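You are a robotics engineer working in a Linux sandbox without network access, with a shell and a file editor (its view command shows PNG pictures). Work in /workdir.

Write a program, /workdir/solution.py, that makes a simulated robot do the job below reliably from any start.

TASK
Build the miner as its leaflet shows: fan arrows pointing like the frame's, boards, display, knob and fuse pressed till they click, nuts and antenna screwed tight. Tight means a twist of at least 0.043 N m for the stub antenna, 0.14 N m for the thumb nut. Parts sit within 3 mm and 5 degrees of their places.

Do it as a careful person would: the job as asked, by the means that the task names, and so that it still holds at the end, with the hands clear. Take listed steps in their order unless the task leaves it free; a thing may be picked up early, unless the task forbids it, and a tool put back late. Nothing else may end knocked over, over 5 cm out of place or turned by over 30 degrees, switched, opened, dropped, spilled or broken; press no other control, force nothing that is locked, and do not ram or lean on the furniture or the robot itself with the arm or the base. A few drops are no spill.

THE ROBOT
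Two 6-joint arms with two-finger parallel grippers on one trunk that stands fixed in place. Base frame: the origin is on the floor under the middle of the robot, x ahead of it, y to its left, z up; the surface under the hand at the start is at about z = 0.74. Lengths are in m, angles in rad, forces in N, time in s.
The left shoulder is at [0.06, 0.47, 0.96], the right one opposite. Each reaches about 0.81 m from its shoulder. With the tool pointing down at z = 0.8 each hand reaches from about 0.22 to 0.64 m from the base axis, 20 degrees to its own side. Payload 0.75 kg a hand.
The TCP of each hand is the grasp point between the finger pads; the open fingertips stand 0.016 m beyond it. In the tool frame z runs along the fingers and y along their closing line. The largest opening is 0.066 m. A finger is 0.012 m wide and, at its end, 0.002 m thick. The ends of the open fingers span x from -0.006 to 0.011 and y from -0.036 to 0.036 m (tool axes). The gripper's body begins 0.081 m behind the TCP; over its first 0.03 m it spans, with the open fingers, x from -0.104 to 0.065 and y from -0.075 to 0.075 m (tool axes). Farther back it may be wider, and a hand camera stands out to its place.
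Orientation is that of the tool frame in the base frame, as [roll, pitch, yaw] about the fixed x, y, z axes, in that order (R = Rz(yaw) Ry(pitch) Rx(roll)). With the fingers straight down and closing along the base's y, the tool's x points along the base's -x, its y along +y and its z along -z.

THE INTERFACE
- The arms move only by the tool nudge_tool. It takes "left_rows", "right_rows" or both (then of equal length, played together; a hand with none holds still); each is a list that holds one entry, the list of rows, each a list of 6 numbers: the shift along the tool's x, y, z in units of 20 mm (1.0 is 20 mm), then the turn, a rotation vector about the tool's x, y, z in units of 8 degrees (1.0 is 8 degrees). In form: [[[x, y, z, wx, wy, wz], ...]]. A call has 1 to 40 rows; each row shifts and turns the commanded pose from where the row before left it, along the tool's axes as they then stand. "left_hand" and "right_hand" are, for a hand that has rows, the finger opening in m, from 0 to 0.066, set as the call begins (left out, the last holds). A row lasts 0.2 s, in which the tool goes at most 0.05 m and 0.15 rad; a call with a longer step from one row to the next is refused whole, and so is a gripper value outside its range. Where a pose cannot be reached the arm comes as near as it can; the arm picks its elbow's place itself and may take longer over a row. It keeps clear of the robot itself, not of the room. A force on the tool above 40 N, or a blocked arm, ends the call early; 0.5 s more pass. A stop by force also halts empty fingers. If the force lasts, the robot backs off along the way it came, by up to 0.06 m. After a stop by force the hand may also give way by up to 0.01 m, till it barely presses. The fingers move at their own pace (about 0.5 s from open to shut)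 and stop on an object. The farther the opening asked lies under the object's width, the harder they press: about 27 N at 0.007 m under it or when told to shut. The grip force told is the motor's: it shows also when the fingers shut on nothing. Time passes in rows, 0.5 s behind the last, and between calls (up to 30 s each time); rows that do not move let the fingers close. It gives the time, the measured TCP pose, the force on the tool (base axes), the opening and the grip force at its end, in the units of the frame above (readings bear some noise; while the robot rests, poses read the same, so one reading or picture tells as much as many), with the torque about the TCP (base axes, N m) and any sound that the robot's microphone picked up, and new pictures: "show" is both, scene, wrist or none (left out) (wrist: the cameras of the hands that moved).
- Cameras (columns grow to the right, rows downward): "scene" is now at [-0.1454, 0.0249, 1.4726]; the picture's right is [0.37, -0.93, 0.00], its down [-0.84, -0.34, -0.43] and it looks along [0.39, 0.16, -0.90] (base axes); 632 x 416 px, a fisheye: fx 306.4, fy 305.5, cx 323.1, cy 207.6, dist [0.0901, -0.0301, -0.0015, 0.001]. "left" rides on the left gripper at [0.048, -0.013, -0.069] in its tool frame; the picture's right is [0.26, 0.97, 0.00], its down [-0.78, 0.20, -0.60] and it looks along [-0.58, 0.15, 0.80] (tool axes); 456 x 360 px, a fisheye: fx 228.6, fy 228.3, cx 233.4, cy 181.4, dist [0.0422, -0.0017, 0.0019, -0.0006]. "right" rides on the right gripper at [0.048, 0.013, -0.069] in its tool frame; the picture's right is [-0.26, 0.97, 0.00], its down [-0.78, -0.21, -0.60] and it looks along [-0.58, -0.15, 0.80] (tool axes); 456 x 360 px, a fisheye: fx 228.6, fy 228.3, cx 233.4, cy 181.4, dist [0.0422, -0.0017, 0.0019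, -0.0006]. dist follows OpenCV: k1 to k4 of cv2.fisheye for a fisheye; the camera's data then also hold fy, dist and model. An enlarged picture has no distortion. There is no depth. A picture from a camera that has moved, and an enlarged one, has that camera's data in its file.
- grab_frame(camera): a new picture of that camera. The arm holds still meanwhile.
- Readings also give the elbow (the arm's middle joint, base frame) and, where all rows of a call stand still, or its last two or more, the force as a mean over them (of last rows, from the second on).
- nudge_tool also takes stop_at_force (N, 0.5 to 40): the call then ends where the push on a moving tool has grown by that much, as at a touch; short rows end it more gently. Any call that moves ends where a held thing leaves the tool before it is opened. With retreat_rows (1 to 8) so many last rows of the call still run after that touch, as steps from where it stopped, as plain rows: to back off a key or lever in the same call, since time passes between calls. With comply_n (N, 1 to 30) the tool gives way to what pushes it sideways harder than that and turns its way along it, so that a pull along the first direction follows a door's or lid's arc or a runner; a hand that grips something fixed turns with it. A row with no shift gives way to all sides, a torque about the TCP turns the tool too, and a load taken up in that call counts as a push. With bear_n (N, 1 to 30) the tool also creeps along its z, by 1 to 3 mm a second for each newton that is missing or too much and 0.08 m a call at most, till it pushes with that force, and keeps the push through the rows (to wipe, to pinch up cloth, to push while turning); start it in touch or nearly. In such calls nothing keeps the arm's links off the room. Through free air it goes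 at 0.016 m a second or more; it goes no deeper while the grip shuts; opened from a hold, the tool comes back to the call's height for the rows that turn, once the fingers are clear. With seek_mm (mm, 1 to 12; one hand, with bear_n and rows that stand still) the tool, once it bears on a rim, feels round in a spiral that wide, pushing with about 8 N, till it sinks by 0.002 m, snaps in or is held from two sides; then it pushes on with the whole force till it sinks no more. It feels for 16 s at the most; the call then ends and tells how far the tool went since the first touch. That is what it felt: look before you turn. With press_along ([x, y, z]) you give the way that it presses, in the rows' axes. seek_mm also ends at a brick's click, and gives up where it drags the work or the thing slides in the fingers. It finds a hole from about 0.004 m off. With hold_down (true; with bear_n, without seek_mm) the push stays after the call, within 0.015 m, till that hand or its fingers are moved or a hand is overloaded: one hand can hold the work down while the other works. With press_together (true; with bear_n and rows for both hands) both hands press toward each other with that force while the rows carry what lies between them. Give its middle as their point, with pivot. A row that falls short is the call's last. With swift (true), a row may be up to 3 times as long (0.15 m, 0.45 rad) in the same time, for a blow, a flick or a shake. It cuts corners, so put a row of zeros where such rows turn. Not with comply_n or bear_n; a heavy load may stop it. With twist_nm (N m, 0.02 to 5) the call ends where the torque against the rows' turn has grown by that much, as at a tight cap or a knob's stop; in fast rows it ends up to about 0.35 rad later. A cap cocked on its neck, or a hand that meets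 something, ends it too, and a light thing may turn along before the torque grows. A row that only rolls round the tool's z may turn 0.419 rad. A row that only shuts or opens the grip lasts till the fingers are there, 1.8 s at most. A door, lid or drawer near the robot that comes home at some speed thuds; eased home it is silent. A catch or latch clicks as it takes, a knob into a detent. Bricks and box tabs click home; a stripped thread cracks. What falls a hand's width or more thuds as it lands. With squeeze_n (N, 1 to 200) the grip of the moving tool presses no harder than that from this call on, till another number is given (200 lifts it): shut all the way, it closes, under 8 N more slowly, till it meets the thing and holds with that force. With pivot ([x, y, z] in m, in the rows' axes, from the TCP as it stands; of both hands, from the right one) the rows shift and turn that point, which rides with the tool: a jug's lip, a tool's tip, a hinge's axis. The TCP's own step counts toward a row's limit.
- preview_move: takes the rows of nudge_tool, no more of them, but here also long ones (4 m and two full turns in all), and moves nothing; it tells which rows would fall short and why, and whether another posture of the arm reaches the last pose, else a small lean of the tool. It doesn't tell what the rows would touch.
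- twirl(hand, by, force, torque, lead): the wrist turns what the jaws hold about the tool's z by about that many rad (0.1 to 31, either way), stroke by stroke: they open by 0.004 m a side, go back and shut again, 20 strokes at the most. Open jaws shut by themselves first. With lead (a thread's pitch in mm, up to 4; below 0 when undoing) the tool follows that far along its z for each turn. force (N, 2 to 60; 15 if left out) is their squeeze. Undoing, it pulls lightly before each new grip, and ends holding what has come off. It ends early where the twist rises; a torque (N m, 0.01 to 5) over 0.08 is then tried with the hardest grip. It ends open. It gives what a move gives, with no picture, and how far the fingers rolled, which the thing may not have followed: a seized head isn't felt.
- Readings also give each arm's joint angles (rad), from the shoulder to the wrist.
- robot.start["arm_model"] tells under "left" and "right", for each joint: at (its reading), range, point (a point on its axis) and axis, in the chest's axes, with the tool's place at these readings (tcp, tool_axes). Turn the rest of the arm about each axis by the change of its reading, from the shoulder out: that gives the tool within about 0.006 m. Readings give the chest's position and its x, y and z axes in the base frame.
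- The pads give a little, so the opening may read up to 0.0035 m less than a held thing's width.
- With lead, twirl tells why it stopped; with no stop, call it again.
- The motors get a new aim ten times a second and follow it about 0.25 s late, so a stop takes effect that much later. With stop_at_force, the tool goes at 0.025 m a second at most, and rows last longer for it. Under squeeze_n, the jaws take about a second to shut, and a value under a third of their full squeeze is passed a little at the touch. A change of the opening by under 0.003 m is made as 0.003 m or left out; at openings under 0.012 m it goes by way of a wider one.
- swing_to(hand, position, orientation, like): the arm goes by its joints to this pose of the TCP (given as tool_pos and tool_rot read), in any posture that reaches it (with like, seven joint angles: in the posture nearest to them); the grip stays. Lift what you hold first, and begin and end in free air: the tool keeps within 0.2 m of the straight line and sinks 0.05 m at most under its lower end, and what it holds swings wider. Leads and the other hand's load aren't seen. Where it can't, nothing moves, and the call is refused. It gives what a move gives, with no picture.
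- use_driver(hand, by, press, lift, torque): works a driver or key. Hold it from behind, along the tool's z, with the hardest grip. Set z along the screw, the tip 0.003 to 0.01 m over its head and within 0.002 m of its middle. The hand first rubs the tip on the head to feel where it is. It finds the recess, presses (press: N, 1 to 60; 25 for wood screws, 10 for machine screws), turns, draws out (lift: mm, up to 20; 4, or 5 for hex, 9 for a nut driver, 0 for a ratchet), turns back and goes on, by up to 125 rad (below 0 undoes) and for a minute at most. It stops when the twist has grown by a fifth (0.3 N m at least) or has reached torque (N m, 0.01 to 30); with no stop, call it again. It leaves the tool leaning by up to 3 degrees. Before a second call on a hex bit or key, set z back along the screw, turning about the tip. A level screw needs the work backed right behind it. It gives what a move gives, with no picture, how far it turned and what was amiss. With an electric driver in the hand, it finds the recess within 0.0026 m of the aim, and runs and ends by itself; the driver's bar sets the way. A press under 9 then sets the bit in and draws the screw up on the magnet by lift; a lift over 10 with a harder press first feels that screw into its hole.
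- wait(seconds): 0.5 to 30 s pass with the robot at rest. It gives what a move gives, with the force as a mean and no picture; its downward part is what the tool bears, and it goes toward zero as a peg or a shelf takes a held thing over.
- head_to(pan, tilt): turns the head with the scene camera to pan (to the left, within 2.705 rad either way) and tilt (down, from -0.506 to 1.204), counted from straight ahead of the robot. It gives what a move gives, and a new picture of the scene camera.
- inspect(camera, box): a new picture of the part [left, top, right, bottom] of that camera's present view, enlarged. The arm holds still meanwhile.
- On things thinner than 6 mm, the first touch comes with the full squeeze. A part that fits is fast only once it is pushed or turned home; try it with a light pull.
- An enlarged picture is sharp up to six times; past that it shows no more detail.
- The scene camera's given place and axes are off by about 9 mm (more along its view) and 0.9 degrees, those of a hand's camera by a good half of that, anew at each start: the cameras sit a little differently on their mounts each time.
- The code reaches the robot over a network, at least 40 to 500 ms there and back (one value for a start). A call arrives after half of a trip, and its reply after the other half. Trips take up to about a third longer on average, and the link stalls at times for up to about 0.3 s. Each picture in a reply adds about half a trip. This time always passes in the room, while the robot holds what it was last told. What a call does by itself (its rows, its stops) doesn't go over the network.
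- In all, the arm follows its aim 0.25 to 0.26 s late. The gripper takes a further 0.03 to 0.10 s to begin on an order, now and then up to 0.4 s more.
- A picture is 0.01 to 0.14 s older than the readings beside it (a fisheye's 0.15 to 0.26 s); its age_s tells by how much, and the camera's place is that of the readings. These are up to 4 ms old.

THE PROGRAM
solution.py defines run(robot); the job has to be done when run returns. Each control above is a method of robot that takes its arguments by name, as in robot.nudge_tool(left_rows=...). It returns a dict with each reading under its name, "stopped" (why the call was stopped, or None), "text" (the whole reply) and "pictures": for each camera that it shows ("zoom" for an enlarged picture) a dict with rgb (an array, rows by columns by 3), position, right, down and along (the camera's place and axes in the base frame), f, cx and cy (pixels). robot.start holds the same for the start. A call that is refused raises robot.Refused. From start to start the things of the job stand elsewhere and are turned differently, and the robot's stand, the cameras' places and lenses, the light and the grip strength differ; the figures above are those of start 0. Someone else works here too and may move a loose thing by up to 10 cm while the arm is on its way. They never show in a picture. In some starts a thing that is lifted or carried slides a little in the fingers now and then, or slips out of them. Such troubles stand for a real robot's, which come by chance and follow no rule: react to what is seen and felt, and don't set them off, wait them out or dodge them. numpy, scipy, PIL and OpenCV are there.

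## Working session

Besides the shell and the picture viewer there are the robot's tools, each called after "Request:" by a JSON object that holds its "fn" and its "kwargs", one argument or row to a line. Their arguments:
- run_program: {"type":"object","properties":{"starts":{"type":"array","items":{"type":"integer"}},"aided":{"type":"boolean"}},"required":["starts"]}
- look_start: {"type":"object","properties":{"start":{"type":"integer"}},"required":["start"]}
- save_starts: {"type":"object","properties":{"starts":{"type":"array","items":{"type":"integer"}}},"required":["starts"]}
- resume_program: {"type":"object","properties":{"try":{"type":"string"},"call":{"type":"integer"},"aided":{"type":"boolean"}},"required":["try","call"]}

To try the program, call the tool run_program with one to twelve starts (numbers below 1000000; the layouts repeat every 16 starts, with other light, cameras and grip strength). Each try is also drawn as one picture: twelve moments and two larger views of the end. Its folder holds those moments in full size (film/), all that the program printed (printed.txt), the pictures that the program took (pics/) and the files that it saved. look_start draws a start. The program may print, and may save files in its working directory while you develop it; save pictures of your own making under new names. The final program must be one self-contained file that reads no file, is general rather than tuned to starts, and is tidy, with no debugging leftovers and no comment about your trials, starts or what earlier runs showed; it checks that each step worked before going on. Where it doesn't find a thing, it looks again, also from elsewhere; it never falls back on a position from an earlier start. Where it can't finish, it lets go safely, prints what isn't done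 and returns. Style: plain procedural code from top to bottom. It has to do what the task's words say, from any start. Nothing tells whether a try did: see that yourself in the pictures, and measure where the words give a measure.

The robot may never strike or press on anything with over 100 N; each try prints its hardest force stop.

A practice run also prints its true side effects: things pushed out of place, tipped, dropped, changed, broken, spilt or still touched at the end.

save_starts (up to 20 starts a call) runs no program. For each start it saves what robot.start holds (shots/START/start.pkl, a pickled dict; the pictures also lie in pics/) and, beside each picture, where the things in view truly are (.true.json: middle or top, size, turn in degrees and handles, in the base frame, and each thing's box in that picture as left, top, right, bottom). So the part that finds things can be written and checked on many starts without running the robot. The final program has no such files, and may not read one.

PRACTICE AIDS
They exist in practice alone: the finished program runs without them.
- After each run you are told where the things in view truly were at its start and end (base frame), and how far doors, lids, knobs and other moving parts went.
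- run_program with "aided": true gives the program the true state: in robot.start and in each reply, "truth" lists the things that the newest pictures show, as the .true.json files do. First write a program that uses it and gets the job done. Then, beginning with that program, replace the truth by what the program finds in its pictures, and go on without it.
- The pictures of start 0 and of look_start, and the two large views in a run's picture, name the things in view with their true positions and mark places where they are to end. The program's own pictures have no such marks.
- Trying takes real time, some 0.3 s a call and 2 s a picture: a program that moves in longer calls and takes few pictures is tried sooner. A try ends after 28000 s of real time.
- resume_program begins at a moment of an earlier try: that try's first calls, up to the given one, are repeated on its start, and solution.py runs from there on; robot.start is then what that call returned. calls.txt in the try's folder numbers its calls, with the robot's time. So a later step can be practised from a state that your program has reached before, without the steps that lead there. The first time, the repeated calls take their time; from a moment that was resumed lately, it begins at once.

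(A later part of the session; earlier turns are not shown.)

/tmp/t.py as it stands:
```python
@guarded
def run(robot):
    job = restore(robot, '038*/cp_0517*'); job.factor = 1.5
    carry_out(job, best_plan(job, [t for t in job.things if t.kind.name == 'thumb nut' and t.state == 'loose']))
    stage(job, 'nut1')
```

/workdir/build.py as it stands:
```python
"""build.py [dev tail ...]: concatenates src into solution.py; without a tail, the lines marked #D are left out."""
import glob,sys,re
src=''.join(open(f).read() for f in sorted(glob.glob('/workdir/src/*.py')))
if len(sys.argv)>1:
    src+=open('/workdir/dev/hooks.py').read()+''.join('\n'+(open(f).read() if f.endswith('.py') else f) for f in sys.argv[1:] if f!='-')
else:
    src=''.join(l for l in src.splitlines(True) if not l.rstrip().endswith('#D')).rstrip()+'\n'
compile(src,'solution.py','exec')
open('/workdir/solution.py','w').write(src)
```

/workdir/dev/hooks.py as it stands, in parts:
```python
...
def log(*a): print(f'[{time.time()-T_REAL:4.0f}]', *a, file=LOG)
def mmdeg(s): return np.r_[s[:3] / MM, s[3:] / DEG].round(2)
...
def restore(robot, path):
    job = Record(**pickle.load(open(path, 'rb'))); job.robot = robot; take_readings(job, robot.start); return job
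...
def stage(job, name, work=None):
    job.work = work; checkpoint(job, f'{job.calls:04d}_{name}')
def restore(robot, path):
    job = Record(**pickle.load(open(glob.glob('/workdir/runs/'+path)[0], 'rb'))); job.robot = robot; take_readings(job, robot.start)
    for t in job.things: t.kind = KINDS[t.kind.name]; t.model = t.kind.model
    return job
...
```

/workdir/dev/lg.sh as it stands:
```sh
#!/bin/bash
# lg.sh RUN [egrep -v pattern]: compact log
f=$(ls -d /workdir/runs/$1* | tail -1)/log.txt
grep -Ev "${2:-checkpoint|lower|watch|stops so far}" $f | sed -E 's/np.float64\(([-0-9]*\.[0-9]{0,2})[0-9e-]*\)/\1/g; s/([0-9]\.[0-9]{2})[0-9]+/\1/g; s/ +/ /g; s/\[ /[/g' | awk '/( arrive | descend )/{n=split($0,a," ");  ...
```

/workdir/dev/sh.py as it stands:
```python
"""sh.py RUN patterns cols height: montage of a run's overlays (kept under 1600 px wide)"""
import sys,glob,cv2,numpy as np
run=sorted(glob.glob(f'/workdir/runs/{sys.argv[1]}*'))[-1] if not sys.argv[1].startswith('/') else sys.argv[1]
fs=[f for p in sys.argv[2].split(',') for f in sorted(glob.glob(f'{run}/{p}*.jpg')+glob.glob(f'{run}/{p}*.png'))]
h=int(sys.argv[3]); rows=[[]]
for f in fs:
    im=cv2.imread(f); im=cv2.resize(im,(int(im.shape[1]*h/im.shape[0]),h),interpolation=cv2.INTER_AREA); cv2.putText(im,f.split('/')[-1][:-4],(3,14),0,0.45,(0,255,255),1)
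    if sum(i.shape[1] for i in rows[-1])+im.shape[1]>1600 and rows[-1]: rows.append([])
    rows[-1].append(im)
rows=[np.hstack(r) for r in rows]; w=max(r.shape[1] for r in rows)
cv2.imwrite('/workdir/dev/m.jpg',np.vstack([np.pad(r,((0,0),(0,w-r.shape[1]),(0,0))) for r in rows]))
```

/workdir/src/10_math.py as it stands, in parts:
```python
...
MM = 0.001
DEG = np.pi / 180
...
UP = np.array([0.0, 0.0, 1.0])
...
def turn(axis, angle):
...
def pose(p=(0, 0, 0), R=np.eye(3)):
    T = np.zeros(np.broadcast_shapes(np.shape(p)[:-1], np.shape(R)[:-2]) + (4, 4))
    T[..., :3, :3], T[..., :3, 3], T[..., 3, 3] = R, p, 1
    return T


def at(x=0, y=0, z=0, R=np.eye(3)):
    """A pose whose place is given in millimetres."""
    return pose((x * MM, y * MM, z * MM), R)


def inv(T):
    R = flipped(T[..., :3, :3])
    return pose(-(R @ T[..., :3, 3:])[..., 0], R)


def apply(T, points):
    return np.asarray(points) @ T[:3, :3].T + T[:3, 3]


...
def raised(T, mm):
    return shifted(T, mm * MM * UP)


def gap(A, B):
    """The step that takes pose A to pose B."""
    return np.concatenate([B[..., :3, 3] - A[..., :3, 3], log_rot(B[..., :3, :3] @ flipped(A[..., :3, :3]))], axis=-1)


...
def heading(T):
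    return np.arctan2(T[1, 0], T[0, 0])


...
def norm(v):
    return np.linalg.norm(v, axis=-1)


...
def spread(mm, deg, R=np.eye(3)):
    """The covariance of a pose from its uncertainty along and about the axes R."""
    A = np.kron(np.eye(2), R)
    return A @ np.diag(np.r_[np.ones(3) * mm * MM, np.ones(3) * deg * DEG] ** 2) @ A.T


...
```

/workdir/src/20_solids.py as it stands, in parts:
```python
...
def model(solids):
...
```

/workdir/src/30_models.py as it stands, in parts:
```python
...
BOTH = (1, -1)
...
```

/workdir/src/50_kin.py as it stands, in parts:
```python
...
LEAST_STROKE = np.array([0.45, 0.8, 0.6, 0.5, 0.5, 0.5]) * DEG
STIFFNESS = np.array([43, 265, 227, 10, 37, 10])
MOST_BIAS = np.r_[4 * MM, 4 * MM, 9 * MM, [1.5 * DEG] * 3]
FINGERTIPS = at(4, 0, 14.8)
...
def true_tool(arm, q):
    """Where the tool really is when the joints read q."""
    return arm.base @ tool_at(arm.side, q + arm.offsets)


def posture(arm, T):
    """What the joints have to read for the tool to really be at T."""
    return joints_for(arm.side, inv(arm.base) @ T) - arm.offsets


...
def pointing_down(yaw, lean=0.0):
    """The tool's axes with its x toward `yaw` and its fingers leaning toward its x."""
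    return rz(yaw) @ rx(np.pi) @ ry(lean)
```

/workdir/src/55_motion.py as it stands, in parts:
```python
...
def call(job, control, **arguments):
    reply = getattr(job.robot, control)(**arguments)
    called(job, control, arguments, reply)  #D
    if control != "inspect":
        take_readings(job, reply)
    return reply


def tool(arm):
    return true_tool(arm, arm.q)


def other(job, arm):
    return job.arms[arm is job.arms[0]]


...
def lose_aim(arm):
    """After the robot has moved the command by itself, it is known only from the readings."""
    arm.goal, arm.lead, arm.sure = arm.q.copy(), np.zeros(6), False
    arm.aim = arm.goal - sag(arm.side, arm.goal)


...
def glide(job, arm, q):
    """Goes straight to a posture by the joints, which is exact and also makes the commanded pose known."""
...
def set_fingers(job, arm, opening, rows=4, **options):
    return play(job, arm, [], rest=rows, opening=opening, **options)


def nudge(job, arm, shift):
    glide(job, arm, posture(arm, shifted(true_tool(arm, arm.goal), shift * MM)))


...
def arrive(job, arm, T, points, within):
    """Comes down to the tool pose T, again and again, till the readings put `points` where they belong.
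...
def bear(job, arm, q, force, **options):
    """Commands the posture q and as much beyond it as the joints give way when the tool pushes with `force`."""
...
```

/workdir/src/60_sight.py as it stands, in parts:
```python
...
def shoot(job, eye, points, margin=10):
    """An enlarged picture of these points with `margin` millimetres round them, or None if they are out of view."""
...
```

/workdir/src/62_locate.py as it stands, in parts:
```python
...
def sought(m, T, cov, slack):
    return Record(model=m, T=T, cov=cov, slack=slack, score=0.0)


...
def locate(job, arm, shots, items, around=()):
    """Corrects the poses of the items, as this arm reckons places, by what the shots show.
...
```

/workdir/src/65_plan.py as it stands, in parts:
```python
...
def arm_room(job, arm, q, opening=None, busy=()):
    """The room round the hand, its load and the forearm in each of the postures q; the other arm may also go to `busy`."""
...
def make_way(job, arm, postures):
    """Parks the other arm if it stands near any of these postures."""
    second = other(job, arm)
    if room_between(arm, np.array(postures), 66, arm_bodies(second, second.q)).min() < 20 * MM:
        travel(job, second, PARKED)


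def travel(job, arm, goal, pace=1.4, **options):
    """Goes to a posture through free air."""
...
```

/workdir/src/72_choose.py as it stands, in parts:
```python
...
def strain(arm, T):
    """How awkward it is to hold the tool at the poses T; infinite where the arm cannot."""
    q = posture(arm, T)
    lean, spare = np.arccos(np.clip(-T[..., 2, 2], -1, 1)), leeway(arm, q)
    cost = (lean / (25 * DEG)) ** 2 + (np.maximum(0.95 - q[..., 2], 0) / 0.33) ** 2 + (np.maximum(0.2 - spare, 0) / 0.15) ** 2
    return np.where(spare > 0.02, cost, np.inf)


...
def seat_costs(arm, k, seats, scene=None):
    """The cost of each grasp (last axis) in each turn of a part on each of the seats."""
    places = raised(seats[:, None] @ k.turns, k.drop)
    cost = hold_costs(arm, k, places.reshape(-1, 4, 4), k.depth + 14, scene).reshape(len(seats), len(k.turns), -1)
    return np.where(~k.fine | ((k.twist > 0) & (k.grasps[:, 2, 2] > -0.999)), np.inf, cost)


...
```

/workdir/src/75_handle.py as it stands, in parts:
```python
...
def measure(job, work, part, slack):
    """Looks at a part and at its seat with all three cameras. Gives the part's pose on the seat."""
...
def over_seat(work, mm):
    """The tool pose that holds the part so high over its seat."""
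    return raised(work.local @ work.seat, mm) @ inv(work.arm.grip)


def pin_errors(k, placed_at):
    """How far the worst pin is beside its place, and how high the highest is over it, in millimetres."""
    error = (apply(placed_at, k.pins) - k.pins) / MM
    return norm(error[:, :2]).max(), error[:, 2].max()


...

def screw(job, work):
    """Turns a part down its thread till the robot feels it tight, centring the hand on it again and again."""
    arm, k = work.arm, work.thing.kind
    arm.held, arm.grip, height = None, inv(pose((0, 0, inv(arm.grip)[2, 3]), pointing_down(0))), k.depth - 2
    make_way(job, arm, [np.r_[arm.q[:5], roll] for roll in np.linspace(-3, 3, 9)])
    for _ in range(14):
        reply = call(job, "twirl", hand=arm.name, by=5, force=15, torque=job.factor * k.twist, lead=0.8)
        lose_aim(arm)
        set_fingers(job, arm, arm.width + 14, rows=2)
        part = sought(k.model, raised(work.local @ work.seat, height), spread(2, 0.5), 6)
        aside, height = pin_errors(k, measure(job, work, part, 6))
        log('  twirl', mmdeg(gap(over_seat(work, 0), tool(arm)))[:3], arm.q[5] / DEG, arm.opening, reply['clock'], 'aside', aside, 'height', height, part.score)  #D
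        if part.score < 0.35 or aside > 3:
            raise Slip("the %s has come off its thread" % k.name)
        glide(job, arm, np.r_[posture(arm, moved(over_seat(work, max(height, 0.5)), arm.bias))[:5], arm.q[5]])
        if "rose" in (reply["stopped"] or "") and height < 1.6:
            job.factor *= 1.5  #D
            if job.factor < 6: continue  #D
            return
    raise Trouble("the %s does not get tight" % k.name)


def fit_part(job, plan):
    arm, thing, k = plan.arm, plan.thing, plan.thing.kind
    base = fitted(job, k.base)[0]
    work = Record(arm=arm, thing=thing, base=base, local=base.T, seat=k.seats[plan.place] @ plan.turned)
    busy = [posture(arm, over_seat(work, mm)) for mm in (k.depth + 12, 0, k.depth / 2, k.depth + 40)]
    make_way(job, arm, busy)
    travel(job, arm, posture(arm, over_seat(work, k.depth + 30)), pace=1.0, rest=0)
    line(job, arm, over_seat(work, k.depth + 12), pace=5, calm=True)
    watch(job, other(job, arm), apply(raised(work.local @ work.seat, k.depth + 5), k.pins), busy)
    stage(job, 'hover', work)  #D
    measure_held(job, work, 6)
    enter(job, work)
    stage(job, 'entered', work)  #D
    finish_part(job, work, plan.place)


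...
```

```bash
cd /workdir && dev/lg.sh 046 'checkpoint|watch|locate|grip|arrive|descend' 180
```

```text
[4] PLAN thumb nut right grasp 0 cost 0.0 None
[22] poke 0 (0.44, 4.20) [0.9 -1.3 5.7]
[24] poked 1.25 -2.86
[47] call 545 twirl None fingers rolled: 4.99 | strokes: 3
[50] twirl [0.62 -0.42 6.2 ] 70.75 34.2 1373.5 aside 0.73 height 3.11 0.70
[69] call 550 twirl None fingers rolled: 4.99 | strokes: 3
[71] twirl [2.19 2.37 4.5 ] -4.51 33.59 1418.7 aside 0.84 height 2.94 0.68
[90] call 555 twirl None fingers rolled: 4.99 | strokes: 3
[93] twirl [1.54 0.14 -0.64] 101.70 33.59 1453.5 aside 0.46 height 2.32 0.70
[110] call 560 twirl None fingers rolled: 4.99 | strokes: 3
[112] twirl [1.15 0.63 1.07] 25.75 33.9 1491.3 aside 0.70 height 1.23 0.65
[147] call 565 twirl None fingers rolled: 4.99 | strokes: 6
[150] twirl [-1.26 2.96 0.93] 111.98 33.59 1535.0 aside 0.78 height 1.02 0.60
[173] call 570 twirl None fingers rolled: 4.99 | strokes: 3
[175] twirl [4.01 1.42 0.53] 36.02 33.9 1565.6 aside 0.59 height 0.04 0.69
[190] call 575 twirl None fingers rolled: 4.99 | strokes: 3
[192] twirl [0.61 -1.07 1.02] 141.18 33.9 1588.2 aside 0.83 height -1.29 0.71
[224] ERROR line 1591, in measure < line 1681, in screw < line 1712, in finish_part < line 1706, in fit_part < line 1728, in carry_out < line 1838, in run < line 1806, in run :: <r
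```

```bash
cd /workdir && tail -9 runs/046_start0/log.txt | sed -E 's/ +/ /g' | cut -c1-250; ls runs/046_start0/o0* | tail -3;  python3 dev/sh.py 046 'o011,o012' 330
```

```text
[ 191] locate 0 [-0.51 -1.29 -0.56 0.01 -0.02 -0.04] s:0.00/0/w1.0 r:0.72/325/w1.0
[ 191] locate 1 [ 0.22 -0.79 0.76 -0.03 0. -0.04] s:0.67/600/w1.0 r:0.80/148/w1.0
[ 192] twirl [ 0.61 -1.07 1.02] 141.1811750635888 33.9 1588.2 aside 0.8310713223268595 height -1.2991168621113713 0.7192862285616122
[ 221] call 580 twirl the grip shut on nothing fingers rolled: 3.997 | strokes: 3 | stopped: the grip shut on nothing
[ 223] locate 0 [-0.75 11.37 0.28 -0.1 0.01 -0.01] s:0.00/0/w1.0 r:0.74/286/w0.9
[ 223] locate 1 [-3.21 5.62 2.38 -0.02 -0.27 1.85] s:0.27/600/w1.0 r:0.32/345/w0.7
[ 224] locate 0 [ 0.06 1.23 -0.56 -0.04 0.01 0.02] s:0.00/0/w1.0 r:0.74/287/w1.0
[ 224] locate 1 [-0.61 0.69 0.62 0.13 -0.17 1.06] s:0.28/600/w0.9 r:0.33/421/w0.9
[ 224] ERROR line 1591, in measure < line 1681, in screw < line 1712, in finish_part < line 1706, in fit_part < line 1728, in carry_out < line 1838, in run < line 1806, in run :: <run_path>.Lost: the deck is not where it was
runs/046_start0/o015_c578.jpg
runs/046_start0/o016_c583.jpg
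runs/046_start0/o017_c583.jpg
```

View /workdir/dev/m.jpg

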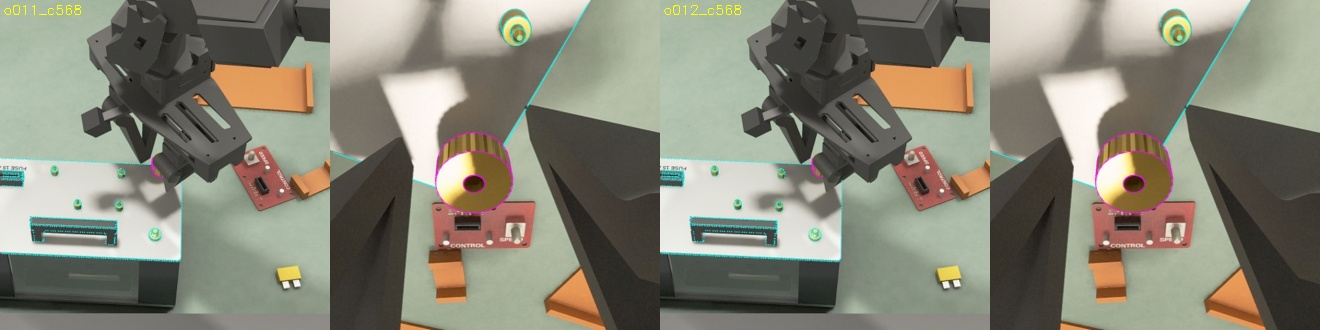

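```bash
cd /workdir && python3 - <<'EOF'
import pickle,glob,json
seen={}
for f in glob.glob('shots/*/**/*.true.json',recursive=True)+glob.glob('start0/pics/*.true.json'):
    d=json.load(open(f)); d=d if isinstance(d,list) else d.get('things',d)
    for t in d:
        seen.setdefault(t['name'],t)
for n,t in seen.items(): print(n,{k:v for k,v in t.items() if k in('size','foot_top_z','size_m','handles')})
print(seen['thumb nut'])
EOF
```

```text
miner frame {'size': [0.17, 0.09, 0.092], 'foot_top_z': [0.74, 0.832]}
case fan {'size': [0.02, 0.06, 0.06], 'foot_top_z': [0.74, 0.8]}
fan guard {'size': [0.065, 0.002, 0.069], 'foot_top_z': [0.745, 0.814]}
copper bus bar {'size': [0.012, 0.06, 0.008], 'foot_top_z': [0.74, 0.748]}
side panel {'size': [0.12, 0.003, 0.077], 'foot_top_z': [0.745, 0.822]}
top deck {'size': [0.17, 0.09, 0.028], 'foot_top_z': [0.74, 0.785]}
hash board {'size': [0.103, 0.014, 0.072], 'foot_top_z': [0.744, 0.817]}
thumb nut {'size': [0.02, 0.02, 0.013], 'foot_top_z': [0.74, 0.753]}
control board {'size': [0.064, 0.04, 0.017], 'foot_top_z': [0.74, 0.76]}
display module {'size': [0.036, 0.02, 0.012], 'foot_top_z': [0.735, 0.753]}
stub antenna {'size': [0.013, 0.013, 0.056], 'foot_top_z': [0.74, 0.796]}
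{'name': 'thumb nut', 'centre': [0.492, -0.023, 0.746], 'size': [0.02, 0.02, 0.013], 'yaw': -169.0, 'tilt': 0, 'foot_top_z': [0.74, 0.753]}
```

```bash
cd /workdir && sed -n '543,550p' runs/043_start0/calls.txt | tr '\n' ';'; python3 - <<'EOF'
p='src/75_handle.py'; s=open(p).read()
old=s[s.index('def screw('):s.index('def fit_part(')]
new='''def rolled(arm, q, angle):
    """The posture q with the wrist at `angle`, counted in the direction that tightens a thread."""
    return np.r_[q[:5], -arm.side * angle]


def hold_down(job, arm, work, busy):
    """Sets a hand's shut fingers on the deck, far from the seat, so that the miner cannot slide or turn."""
    spots = apply(work.local, np.array([[57, 10, 2], [-57, -10, 2]]) * MM)
    spot = spots[norm(spots - (work.local @ work.seat)[:3, 3]).argmax()]
    yaw, lean = (a.ravel() * DEG for a in np.meshgrid(np.arange(0, 360, 15), np.arange(-45, 46, 15)))
    T = pose(spot + 5 * MM * np.abs(np.sin(lean))[:, None] * UP, pointing_down(yaw, lean)) @ inv(FINGERTIPS)
    cost = np.maximum(strain(arm, T), strain(arm, raised(T, 30)))
    T, cost = T[np.isfinite(cost)], cost[np.isfinite(cost)]
    room = arm_room(job, arm, posture(arm, raised(T, 10)), 0, busy) if len(T) else cost
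    if not (room > 4 * MM).any():
        return False
    T = T[(cost + np.where(room > 4 * MM, (np.maximum(9 * MM - room, 0) / (3 * MM)) ** 2, np.inf)).argmin()]
    log('  hold down', T[:3, 2], room.max() / MM)  #D
    set_fingers(job, arm, 0, rows=2)
    travel(job, arm, posture(arm, raised(T, 30)))
    glide(job, arm, posture(arm, raised(T, 6)))
    glide(job, arm, posture(arm, raised(T, -2)))
    bear(job, arm, arm.q, -9 * UP)
    return True


def screw(job, work):
    """Turns a part down its thread till it is tight."""
    arm, k, helper = work.arm, work.thing.kind, other(job, work.arm)
    sweep = [rolled(arm, arm.q, angle) for angle in np.linspace(-STROKE, STROKE, 9)]
    make_way(job, arm, sweep)
    glide(job, arm, rolled(arm, arm.goal, STROKE))
    held = hold_down(job, helper, work, sweep)
    stage(job, 'held', work)  #D
    screw2(job, work)


def screw2(job, work):
    arm, k, helper = work.arm, work.thing.kind, other(job, work.arm)
    arm.held, arm.grip, height = None, inv(at(-1, 0, inv(arm.grip)[2, 3] / MM, pointing_down(0))), k.depth - 2
    for stroke in range(10):
        set_fingers(job, arm, arm.width + 16, rows=2)
        if stroke % 3 == 0:
            part = sought(k.model, raised(work.local @ work.seat, height), spread(2, 0.5), 6)
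            aside, height = pin_errors(k, measure(job, work, part, 6))
            log('  aside', aside, 'height', height, part.score)  #D
            work.seat = pose(work.seat[:3, 3], work.seat[:3, :3])
        q = posture(arm, over_seat(work, 1))
        glide(job, arm, rolled(arm, q, -STROKE))
        set_fingers(job, arm, 0, rows=3)
        nudge(job, arm, -1.0 * UP) if stroke < 1 else None
        o = [arm.opening]; tq = []
        for angle in np.linspace(-STROKE, STROKE, 2 if stroke < 5 else 10)[1:]:
            glide(job, arm, rolled(arm, arm.goal, angle))
            tq.append((job.reply[arm.name + '_torque'][2], -arm.side * (arm.aim[5] - arm.q[5]) / DEG))
        log('  stroke', stroke, mmdeg(gap(over_seat(work, 0), tool(arm)))[:3], o, arm.opening, arm.force, helper.force, np.array(tq).T.round(2).tolist(), job.reply['clock'])  #D
    set_fingers(job, arm, arm.width + 16, rows=2)
    nudge(job, helper, 25 * UP)


'''
s=s.replace(old,new)
open(p,'w').write(s)
p='src/50_kin.py'; s=open(p).read(); s=s.replace('STIFFNESS =','STROKE = 2.7\nSTIFFNESS ='); open(p,'w').write(s)
p='src/72_choose.py'; s=open(p).read()
s=s.replace('''    return np.where(~k.fine | ((k.twist''','''    if k.twist and len(k.turns) > 2:
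        cost += np.abs(STROKE - arm.side * posture(arm, places[:, :, None] @ k.grasps)[..., 5]) / 2
    return np.where(~k.fine | ((k.twist''')
open(p,'w').write(s)
EOF
python3 build.py dev/t_l0.py /tmp/t.py
```

```text
543 1331.9 s nudge_tool;544 1333.3 s nudge_tool;545 1334.9 s nudge_tool;546 1339.9 s swing_to;547 1342.7 s nudge_tool;548 1346.8 s nudge_tool;549 1348.5 s nudge_tool;550 1350.1 s swing_to;
```

Request:
{"fn": "resume_program", "kwargs": {
  "try": "038_start0",
  "call": 517
}}

```text
start 0: the program ran to its end; ended at 1502 s after 108 calls; force stops 0; side effects: mn deck is still touched; picture: runs/047_start0/film.png
truly, at the start (base frame, m): miner frame middle [0.415, 0.1, 0.786], turned -90.0 degrees; case fan middle [0.554, 0.406, 0.77], turned -65.0 degrees; case fan middle [0.279, 0.442, 0.77], turned -6.0 degrees; fan guard middle [0.402, 0.287, 0.78], turned -96.0 degrees; fan guard middle [0.43, 0.285, 0.78], turned -96.0 degrees; copper bus bar middle [0.508, -0.003, 0.744], turned 111.0 degrees; copper bus bar middle [0.516, 0.052, 0.744], turned -116.0 degrees; side panel middle [0.457, 0.282, 0.784], turned -96.0 degrees; side panel middle [0.485, 0.279, 0.784], turned -96.0 degrees; top deck middle [0.47, -0.131, 0.766], turned -95.0 degrees; hash board middle [0.213, 0.251, 0.78], turned -103.0 degrees; hash board middle [0.248, 0.243, 0.78], turned -103.0 degrees; hash board middle [0.283, 0.235, 0.78], turned -103.0 degrees; thumb nut middle [0.458, -0.375, 0.746], turned -81.0 degrees; thumb nut middle [0.565, -0.134, 0.746], turned 134.0 degrees; control board middle [0.36, -0.132, 0.748], turned 22.0 degrees
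truly, at the end (base frame, m): miner frame middle [0.291, 0.052, 0.786], turned 103.0 degrees; fan guard middle [0.273, 0.131, 0.789], turned -167.0 degrees; side panel middle [0.252, 0.043, 0.785], turned 102.0 degrees; side panel middle [0.329, 0.06, 0.785], turned 103.0 degrees; top deck middle [0.291, 0.053, 0.838], turned 103.0 degrees; hash board middle [0.316, 0.057, 0.786], turned 103.0 degrees; hash board middle [0.273, 0.048, 0.786], turned 102.0 degrees; thumb nut middle [0.343, -0.008, 0.833], turned -26.0 degrees; thumb nut middle [0.565, -0.134, 0.746], turned 134.0 degrees; control board middle [0.36, -0.132, 0.748], turned 22.0 degrees; display module middle [0.61, -0.321, 0.744], turned 60.0 degrees; fuse middle [0.254, -0.146, 0.743], turned 98.0 degrees; stub antenna middle [0.612, -0.207, 0.768], turned -111.0 degrees; hash board rack middle [0.249, 0.245, 0.753], turned -103.0 degrees; control board rest middle [0.355, -0.182, 0.746], turned -63.0 degrees; deck rest middle [0.47, -0.131, 0.746], turned -95.0 degrees
<run_path>.Lost: the deck is not where it was
```

```bash
cd /workdir && dev/lg.sh 047 'checkpoint|watch|locate|grip |arrive|descend' 250
```

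```text
[4] PLAN thumb nut right grasp 0 cost 0.0 None
[10] gripped thumb nut 18.8 of 19.8 26.8 [0.19 -0.68 -0.52 0.11 -0.08 -0.01]
[21] poke 0 (0.40, 4.43) [0.5 -1.2 6.4]
[23] poked 0.90 -2.02
[34] hold down [-0.18 -0.68 -0.71] 9.45
[47] aside 1.19 height 1.97 0.74
[58] stroke 0 [-1.86 -2.93 -2.24] [18.59] 18.59 [-0.5 -2.2 1.1] [-0.9 -0.8 19.5] [[0.06], [0.66]] 1360.2
[70] stroke 1 [-3.33 -1.62 -1.34] [18.59] 18.59 [0.3 0.7 0.4] [-1.2 -1.6 19.7] [[0.02], [0.3]] 1373.2
[80] stroke 2 [-1.99 1.77 -0.08] [18.59] 18.3 [1.8 3.4 0.4] [0. -2.6 19.4] [[0.08], [0.35]] 1386.1
[84] aside 1.29 height -0.28 0.80
[96] stroke 3 [-1.66 -1.46 -0.17] [18.8] 18.59 [0.5 0.8 -1.3] [-1. -1.9 19.5] [[0.01], [0.79]] 1400.7
[109] stroke 4 [-0.82 2.04 1.58] [18.59] 18.3 [2.9 4.1 -0.4] [-1.1 -2.4 19.8] [[0.02], [0.36]] 1413.7
[131] stroke 5 [-2.64 -0.56 0.01] [18.8] 18.8 [0.7 2.3 -1. ] [-1. -2.8 18.7] [[0.06, 0.03, 0.06, 0.05, 0.06, 0.02, 0.04, 0.07, 0.06], [0.64, 0.33, 0.91, 0.87, 0.47, 0.43, 0.18, 0.54, 0.4]] 1434.7
[134] aside 1.46 height -2.18 0.78
[150] call 595 swing_to stopped (right hand): the held thing left the tool; the commanded pose is now the measured one 
[152] stroke 6 [-7.98 2.38 1.26] [18.8] 0.0 [0.8 1.1 -0.1] [-0.5 0.3 0.7] [[0.12, 0.14, 0.1, 0.16, -0.08, -0.01, 0.02, 0.06, 0.01], [0.54, 0.52, 0.74, 0.77, 0.36, 0.0, 0.57, 0.42, 0.59]] 1457.5
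[160] stroke 7 [2.95 -0.28 0.33] [0.0] 0.0 [-1.4 -1.5 0.1] [-0.4 -0.1 -0.3] [[0.03, 0.03, 0.0, 0.03, -0.01, 0.04, 0.01, 0.03, 0.03], [0.38, 0.43, 0.51, 0.51, 0.48, 0.39, 0.46, 0.53, 0.58]] 1478.4
[176] stroke 8 [3.25 0.22 -0.57] [0.0] 0.0 [-0.7 0.4 0.3] [-0.1 0.1 0.7] [[0.02, 0.02, 0.08, 0.04, 0.08, 0.04, 0.02, 0.04, 0.05], [0.8, 0.35, 0.77, 0.58, 0.58, 0.48, 0.67, 0.38, 0.78]] 1499.3
[179] ERROR line 1594, in measure < line 1718, in screw2 < line 1708, in screw < line 1753, in finish_part < line 1747, in fit_part < line 1769, in carry_out < line 1879, in run < line 1847, in run :: <run_path>.Lost: the deck is not where it was
```

```bash
cd /workdir && ls runs/047_start0 | grep -E "cp_|^o0(0[5-9]|1)" | tr '\n' ' '; cat > /tmp/t.py <<'EOF'
@guarded
def run(robot):
    job = restore(robot, '047*/cp_*held*'); work = job.work; arm = work.arm; arm.held = None; k = work.thing.kind; helper = other(job, arm)
    lose_aim(arm); glide(job, arm, rolled(arm, posture(arm, over_seat(work, 3)), -1))
    part = sought(k.model, raised(work.local @ work.seat, 0), spread(2, 0.5), 6)
    for stroke in range(5):
        part = sought(k.model, part.T, spread((2, 2, 1), 0.3), 6)
        locate(job, arm, [shoot(job, arm.eye, apply(part.T, k.model.outline), 15)], [part], [])
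        T = true_tool(arm, rolled(arm, arm.q, -1)); T = pose(part.T[:3, 3] + 2.0 * MM * UP, pointing_down(heading(T))) @ inv(at(3.5, 0, 14.8))
        arrive(job, arm, T, np.zeros((1, 3)), 1.0)
        set_fingers(job, arm, 0, rows=3)
        tq = []
        for angle in np.arange(1, 9) * 0.2 - 1:
            glide(job, arm, rolled(arm, arm.goal, angle))
            tq.append((job.reply[arm.name + '_torque'][2], -arm.side * (arm.aim[5] - arm.q[5]) / DEG, apply(inv(tool(arm)), part.T[:3, 3])[0] / MM, arm.opening))
            if not arm.sure: break
        log('  stroke', stroke, mmdeg(gap(work.local @ work.seat, part.T))[:3], helper.force, np.array(tq).T.round(2).tolist(), job.reply['clock'])
        set_fingers(job, arm, 36, rows=2)
        glide(job, arm, rolled(arm, arm.goal, -1))
EOF
python3 build.py dev/t_l0.py /tmp/t.py; sed -n '584,596p' runs/047_start0/calls.txt | tr '\n' ';'
```

```text
cp_0529_hover.pkl cp_0540_entered.pkl cp_0547_held.pkl o005_c540.jpg o006_c550.jpg o007_c550.jpg o008_c565.jpg o009_c565.jpg o010_c587.jpg o011_c587.jpg o012_c625.jpg 584 1434.7 s swing_to;585 1436.1 s nudge_tool;586 1436.4 s inspect;587 1436.9 s inspect;588 1442.6 s swing_to;589 1444.2 s nudge_tool;590 1445.7 s swing_to;591 1447.1 s swing_to;592 1448.6 s swing_to;593 1450.0 s swing_to;594 1451.5 s swing_to;595 1453.2 s swing_to;596 1454.6 s swing_to;
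```

Request:
{"fn": "resume_program", "kwargs": {
  "try": "047_start0",
  "call": 585
}}

```text
start 0: the program ran to its end; ended at 1525 s after 71 calls; force stops 0; side effects: mn deck is still touched; picture: runs/048_start0/film.png
truly, at the start (base frame, m): miner frame middle [0.415, 0.1, 0.786], turned -90.0 degrees; case fan middle [0.554, 0.406, 0.77], turned -65.0 degrees; case fan middle [0.279, 0.442, 0.77], turned -6.0 degrees; fan guard middle [0.402, 0.287, 0.78], turned -96.0 degrees; fan guard middle [0.43, 0.285, 0.78], turned -96.0 degrees; copper bus bar middle [0.508, -0.003, 0.744], turned 111.0 degrees; copper bus bar middle [0.516, 0.052, 0.744], turned -116.0 degrees; side panel middle [0.457, 0.282, 0.784], turned -96.0 degrees; side panel middle [0.485, 0.279, 0.784], turned -96.0 degrees; top deck middle [0.47, -0.131, 0.766], turned -95.0 degrees; hash board middle [0.213, 0.251, 0.78], turned -103.0 degrees; hash board middle [0.248, 0.243, 0.78], turned -103.0 degrees; hash board middle [0.283, 0.235, 0.78], turned -103.0 degrees; thumb nut middle [0.458, -0.375, 0.746], turned -81.0 degrees; thumb nut middle [0.565, -0.134, 0.746], turned 134.0 degrees; control board middle [0.36, -0.132, 0.748], turned 22.0 degrees
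truly, at the end (base frame, m): miner frame middle [0.281, 0.043, 0.786], turned 91.0 degrees; case fan middle [0.282, -0.023, 0.784], turned 91.0 degrees; fan guard middle [0.28, 0.124, 0.789], turned -179.0 degrees; fan guard middle [0.282, -0.037, 0.789], turned 0.0 degrees; side panel middle [0.242, 0.043, 0.785], turned 91.0 degrees; side panel middle [0.321, 0.043, 0.785], turned 90.0 degrees; top deck middle [0.282, 0.044, 0.838], turned 90.0 degrees; hash board middle [0.307, 0.044, 0.786], turned 91.0 degrees; hash board middle [0.263, 0.043, 0.786], turned 90.0 degrees; thumb nut middle [0.32, -0.026, 0.833], turned -24.0 degrees; thumb nut middle [0.565, -0.134, 0.746], turned 134.0 degrees; control board middle [0.36, -0.132, 0.748], turned 22.0 degrees; display module middle [0.61, -0.321, 0.744], turned 60.0 degrees; speed knob middle [0.524, 0.153, 0.747], turned 121.0 degrees; fuse middle [0.254, -0.146, 0.743], turned 98.0 degrees; stub antenna middle [0.612, -0.207, 0.768], turned -111.0 degrees
```

```bash
cd /workdir && dev/lg.sh 048 'checkpoint|watch|locate|grip |descend' 330
```

```text
   arr 0.9
[152] stroke 0 [-0.04 -0.06 -0.01] [-0.3 -1. 19.7] [[0.13, 0.1, 0.15, 0.16, 0.17, 0.2, 0.18, 0.2], [0.9, 0.74, 0.66, 0.69, 0.77, 0.41, 1.07, 0.68], [4.13, 3.59, 2.87, 2.26, 2.17, 1.77, 1.97, 0.88], [18.6, 18.6, 18.6, 18.6, 18.6, 18.6, 18.8, 18.6]] 1453.2
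   arr 0.4
[167] stroke 1 [-3.69 -0.68 -0.43] [-0.2 -0.2 20.4] [[0.25, 0.19, 0.18, 0.29, 0.19, 0.33, 0.2, 0.3], [0.8, 0.97, 1.04, 0.71, 0.92, 1.09, 0.64, 1.36], [3.86, 2.69, 1.84, 0.24, -1.16, -1.76, -2.86, -4.56], [18.6, 18.8, 18.6, 18.8, 18.8, 18.6, 18.3, 18.0]] 1470.2
   arr 0.1
[183] stroke 2 [-3.65 -0.21 -0.64] [-0.8 -0.5 20.5] [[0.27, 0.18, 0.18, 0.26, 0.14, 0.28, 0.28, 0.17], [0.59, 0.61, 0.37, 0.87, 1.12, 0.89, 0.92, 0.79], [2.96, 1.38, 2.4, 0.93, 1.68, 2.26, 0.94, -0.46], [18.6, 18.8, 18.6, 18.8, 18.8, 18.6, 18.8, 18.6]] 1487.2
   arr 0.7
[201] stroke 3 [-4.47 -0.81 -0.83] [-0.9 0.5 21.8] [[0.29, 0.17, 0.19, 0.35, 0.2, 0.15, 0.17, 0.11], [0.9, 0.7, 0.78, 1.38, 0.91, 0.73, 0.84, 1.07], [1.67, 0.99, -0.64, -2.42, -4.33, -4.76, -4.71, -5.6], [18.6, 18.8, 18.6, 18.6, 18.3, 17.7, 16.5, 15.7]] 1504.2
   arr 0.5
[219] stroke 4 [-1.89 0.84 -0.73] [-1.8 1.3 22.2] [[0.28, 0.24, 0.25, 0.31, 0.13, 0.28, 0.22, 0.11], [0.98, 0.99, 0.96, 0.96, 0.54, 1.11, 0.9, 0.88], [2.24, 0.98, -0.62, -1.6, -2.42, -3.45, -3.79, -4.66], [18.6, 18.8, 18.6, 18.8, 18.6, 18.6, 18.3, 17.4]] 1521.1
```

```bash
cd /workdir
cat > /tmp/t.py <<'EOF'
@guarded
def run(robot):
    job = restore(robot, '047*/cp_*held*'); work = job.work; arm = work.arm; arm.held = None; k = work.thing.kind; helper = other(job, arm)
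    lose_aim(arm); glide(job, arm, rolled(arm, posture(arm, over_seat(work, 3)), -1))
    P = work.local @ work.seat
    for stroke in range(5):
        part = sought(k.model, P, spread((2, 2, 0.3), 0.3), 6)
        locate(job, arm, [shoot(job, arm.eye, apply(part.T, k.model.outline), 15)], [part], [])
        T = true_tool(arm, rolled(arm, arm.q, -1)); T = pose(part.T[:3, 3] + 2.5 * MM * UP, pointing_down(heading(T))) @ inv(at(3.0, 0, 14.8))
        arrive(job, arm, T, np.zeros((1, 3)), 1.0)
        reply = call(job, "twirl", hand=arm.name, by=2.5, force=25, torque=0.2, lead=0.8)
        lose_aim(arm)
        r = call(job, "grab_frame", camera=arm.name)
        log('  stroke', stroke, mmdeg(gap(work.local @ work.seat, part.T))[:3], helper.force, arm.q[5], arm.opening, apply(inv(tool(arm)), part.T[:3, 3]) / MM, job.reply['clock'], [(t['centre'], t['yaw']) for t in r['truth'] if t['name'] in ('thumb nut', 'top deck')])
        set_fingers(job, arm, 36, rows=2)
        glide(job, arm, rolled(arm, arm.goal, -1))
EOF
python3 build.py dev/t_l0.py /tmp/t.py
```

```text
(no output)
```

Request:
{"fn": "resume_program", "kwargs": {
  "try": "047_start0",
  "call": 585,
  "aided": true
}}

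```text
start 0: the program ran to its end; ended at 1453 s after 6 calls; force stops 0; side effects: mn deck is still touched; picture: runs/049_start0/film.png
truly, at the start (base frame, m): miner frame middle [0.415, 0.1, 0.786], turned -90.0 degrees; case fan middle [0.554, 0.406, 0.77], turned -65.0 degrees; case fan middle [0.279, 0.442, 0.77], turned -6.0 degrees; fan guard middle [0.402, 0.287, 0.78], turned -96.0 degrees; fan guard middle [0.43, 0.285, 0.78], turned -96.0 degrees; copper bus bar middle [0.508, -0.003, 0.744], turned 111.0 degrees; copper bus bar middle [0.516, 0.052, 0.744], turned -116.0 degrees; side panel middle [0.457, 0.282, 0.784], turned -96.0 degrees; side panel middle [0.485, 0.279, 0.784], turned -96.0 degrees; top deck middle [0.47, -0.131, 0.766], turned -95.0 degrees; hash board middle [0.213, 0.251, 0.78], turned -103.0 degrees; hash board middle [0.248, 0.243, 0.78], turned -103.0 degrees; hash board middle [0.283, 0.235, 0.78], turned -103.0 degrees; thumb nut middle [0.458, -0.375, 0.746], turned -81.0 degrees; thumb nut middle [0.565, -0.134, 0.746], turned 134.0 degrees; control board middle [0.36, -0.132, 0.748], turned 22.0 degrees
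truly, at the end (base frame, m): miner frame middle [0.275, 0.04, 0.786], turned 86.0 degrees; case fan middle [0.27, -0.026, 0.784], turned 86.0 degrees; fan guard middle [0.269, -0.04, 0.789], turned -4.0 degrees; side panel middle [0.235, 0.043, 0.785], turned 86.0 degrees; side panel middle [0.314, 0.037, 0.785], turned 86.0 degrees; top deck middle [0.275, 0.041, 0.838], turned 86.0 degrees; hash board middle [0.256, 0.042, 0.786], turned 86.0 degrees; thumb nut middle [0.308, -0.032, 0.833], turned -43.0 degrees; thumb nut middle [0.565, -0.134, 0.746], turned 134.0 degrees; control board middle [0.36, -0.132, 0.748], turned 22.0 degrees; display module middle [0.61, -0.321, 0.744], turned 60.0 degrees; speed knob middle [0.524, 0.153, 0.747], turned 121.0 degrees; fuse middle [0.254, -0.146, 0.743], turned 98.0 degrees; stub antenna middle [0.612, -0.207, 0.768], turned -111.0 degrees; hash board rack middle [0.249, 0.245, 0.753], turned -103.0 degrees; control board rest middle [0.355, -0.182, 0.746], turned -63.0 degrees
KeyError: 'left_joint angles'
```

```bash
cd /workdir && dev/lg.sh 049 'checkpoint|watch|locate|descend|arrive|grab' 250
```

```text
[17] call 552 twirl None fingers rolled: 2.49 | strokes: 2
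[18] ERROR line 718, in take_readings < line 730, in call < line 1888, in run < line 1847, in run :: KeyError: 'left_joint angles'
```

```bash
cd /workdir && sed -n '570,577p' runs/047_start0/calls.txt | tr '\n' ';'; cat > /tmp/t.py <<'EOF'
@guarded
def run(robot):
    job = restore(robot, '047*/cp_*held*'); work = job.work; arm = work.arm; arm.held = None; k = work.thing.kind; helper = other(job, arm)
    lose_aim(arm); glide(job, arm, rolled(arm, posture(arm, over_seat(work, 3)), -1))
    P = work.local @ work.seat
    def truth():
        r = robot.grab_frame(camera=arm.name); d = {t['name']: t for t in r['truth'] if t['name'] == 'top deck' or t['name'] == 'thumb nut' and t['centre'][2] > .8}
        return d['thumb nut']['yaw'] - d['top deck']['yaw'], d['top deck']['yaw'], d['thumb nut']['centre']
    for stroke in range(3):
        part = sought(k.model, P, spread((2, 2, 0.3), 0.3), 6)
        locate(job, arm, [shoot(job, arm.eye, apply(part.T, k.model.outline), 15)], [part], [])
        T = true_tool(arm, rolled(arm, arm.q, -1)); T = pose(part.T[:3, 3] + 2.5 * MM * UP, pointing_down(heading(T))) @ inv(at(3.0, 0, 14.8))
        arrive(job, arm, T, np.zeros((1, 3)), 1.0)
        log('open', part.T[:3, 3] / MM, truth())
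        set_fingers(job, arm, 0, rows=3)
        for angle in np.arange(1, 6) * 0.25 - 1:
            glide(job, arm, rolled(arm, arm.goal, angle))
            log(job.reply[arm.name + '_torque'][2], apply(inv(tool(arm)), part.T[:3, 3])[:2] / MM, arm.force, truth())
        set_fingers(job, arm, 36, rows=2)
        glide(job, arm, rolled(arm, arm.goal, -1))
    log(truth())
EOF
python3 build.py dev/t_l0.py /tmp/t.py
```

```text
570 1407.1 s swing_to;571 1408.7 s nudge_tool;572 1413.7 s swing_to;573 1415.1 s nudge_tool;574 1420.0 s swing_to;575 1421.6 s nudge_tool;576 1423.1 s swing_to;577 1424.5 s swing_to;
```

Request:
{"fn": "resume_program", "kwargs": {
  "try": "047_start0",
  "call": 585,
  "aided": true
}}

```text
start 0: the program ran to its end; ended at 1497 s after 61 calls; force stops 0; side effects: mn deck is still touched; picture: runs/050_start0/film.png
truly, at the start (base frame, m): miner frame middle [0.415, 0.1, 0.786], turned -90.0 degrees; case fan middle [0.554, 0.406, 0.77], turned -65.0 degrees; case fan middle [0.279, 0.442, 0.77], turned -6.0 degrees; fan guard middle [0.402, 0.287, 0.78], turned -96.0 degrees; fan guard middle [0.43, 0.285, 0.78], turned -96.0 degrees; copper bus bar middle [0.508, -0.003, 0.744], turned 111.0 degrees; copper bus bar middle [0.516, 0.052, 0.744], turned -116.0 degrees; side panel middle [0.457, 0.282, 0.784], turned -96.0 degrees; side panel middle [0.485, 0.279, 0.784], turned -96.0 degrees; top deck middle [0.47, -0.131, 0.766], turned -95.0 degrees; hash board middle [0.213, 0.251, 0.78], turned -103.0 degrees; hash board middle [0.248, 0.243, 0.78], turned -103.0 degrees; hash board middle [0.283, 0.235, 0.78], turned -103.0 degrees; thumb nut middle [0.458, -0.375, 0.746], turned -81.0 degrees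; thumb nut middle [0.565, -0.134, 0.746], turned 134.0 degrees; control board middle [0.36, -0.132, 0.748], turned 22.0 degrees
truly, at the end (base frame, m): miner frame middle [0.28, 0.042, 0.786], turned 90.0 degrees; case fan middle [0.279, -0.024, 0.784], turned 89.0 degrees; fan guard middle [0.279, -0.039, 0.789], turned -1.0 degrees; side panel middle [0.241, 0.042, 0.785], turned 90.0 degrees; top deck middle [0.28, 0.042, 0.838], turned 90.0 degrees; hash board middle [0.262, 0.042, 0.786], turned 89.0 degrees; thumb nut middle [0.317, -0.028, 0.833], turned -24.0 degrees; thumb nut middle [0.565, -0.134, 0.746], turned 134.0 degrees; control board middle [0.36, -0.132, 0.748], turned 22.0 degrees; speed knob middle [0.524, 0.153, 0.747], turned 121.0 degrees; fuse middle [0.254, -0.146, 0.743], turned 98.0 degrees; hash board rack middle [0.249, 0.245, 0.753], turned -103.0 degrees; control board rest middle [0.355, -0.182, 0.746], turned -63.0 degrees; deck rest middle [0.47, -0.131, 0.746], turned -95.0 degrees; panel rack middle [0.425, 0.288, 0.751], turned -95.0 degrees; small parts stand middle [0.345, -0.285, 0.746], turned -90.0 degrees
```

```bash
cd /workdir && dev/lg.sh 050 'checkpoint|watch|locate|descend|arrive|grab' 250
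```

```text
[7] open [313.8 -31.97 826.96] (-31.0, 88.0, [0.31, -0.03, 0.83])
[11] 0.1 [2.57 -0.98] [2.1 1.7 3.3] (-44.0, 87.0, [0.31, -0.03, 0.83])
[13] 0.08 [2.07 -1.15] [1. -0.7 1.7] (-58.0, 87.0, [0.31, -0.03, 0.83])
[15] 0.11 [1.8 -0.96] [1.8 2.2 5.6] (-71.0, 87.0, [0.31, -0.03, 0.83])
[17] 0.12 [0.57 -0.66] [1.5 -0.8 6.3] (-78.0, 87.0, [0.31, -0.03, 0.83])
[19] 0.18 [-0.04 -0.2 ] [0.5 -1.1 5.8] (-89.0, 87.0, [0.31, -0.03, 0.83])
[30] open [322.64 -29.09 827.04] (-89.0, 88.0, [0.31, -0.03, 0.83])
[33] 0.17 [3.24 -1.6 ] [-0.5 -2.3 2.4] (-96.0, 90.0, [0.31, -0.02, 0.83])
[36] 0.22 [2.93 -1.52] [0.2 -1.5 2.8] (-109.0, 90.0, [0.31, -0.02, 0.83])
[38] 0.31 [2.51 -1.36] [-0.1 -3.3 3. ] (-113.0, 90.0, [0.31, -0.02, 0.83])
[40] 0.12 [1.98 -0.95] [-0.1 -2.4 5.3] (-113.0, 90.0, [0.31, -0.02, 0.83])
[42] 0.31 [0.5 -0.49] [-0.9 -4.3 4.4] (-114.0, 90.0, [0.31, -0.02, 0.83])
[49] open [320.34 -29.55 826.92] (-113.0, 90.0, [0.31, -0.02, 0.83])
[52] 0.22 [1.7 -0.09] [0.9 -1.2 0.6] (-114.0, 90.0, [0.31, -0.02, 0.83])
[54] 0.1 [1.8 -0.06] [2.2 -0.8 1.6] (-114.0, 90.0, [0.31, -0.02, 0.83])
[56] 0.24 [1.23 0.11] [1. -0.7 4.7] (-114.0, 90.0, [0.31, -0.02, 0.83])
[58] 0.1 [1.54 0.02] [2. -0.2 4. ] (-114.0, 90.0, [0.31, -0.02, 0.83])
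[60] 0.29 [-0.73 0.2 ] [-0.6 -3.6 4.8] (-114.0, 90.0, [0.31, -0.02, 0.83])
[63] (-114.0, 90.0, [0.31, -0.02, 0.83])
```

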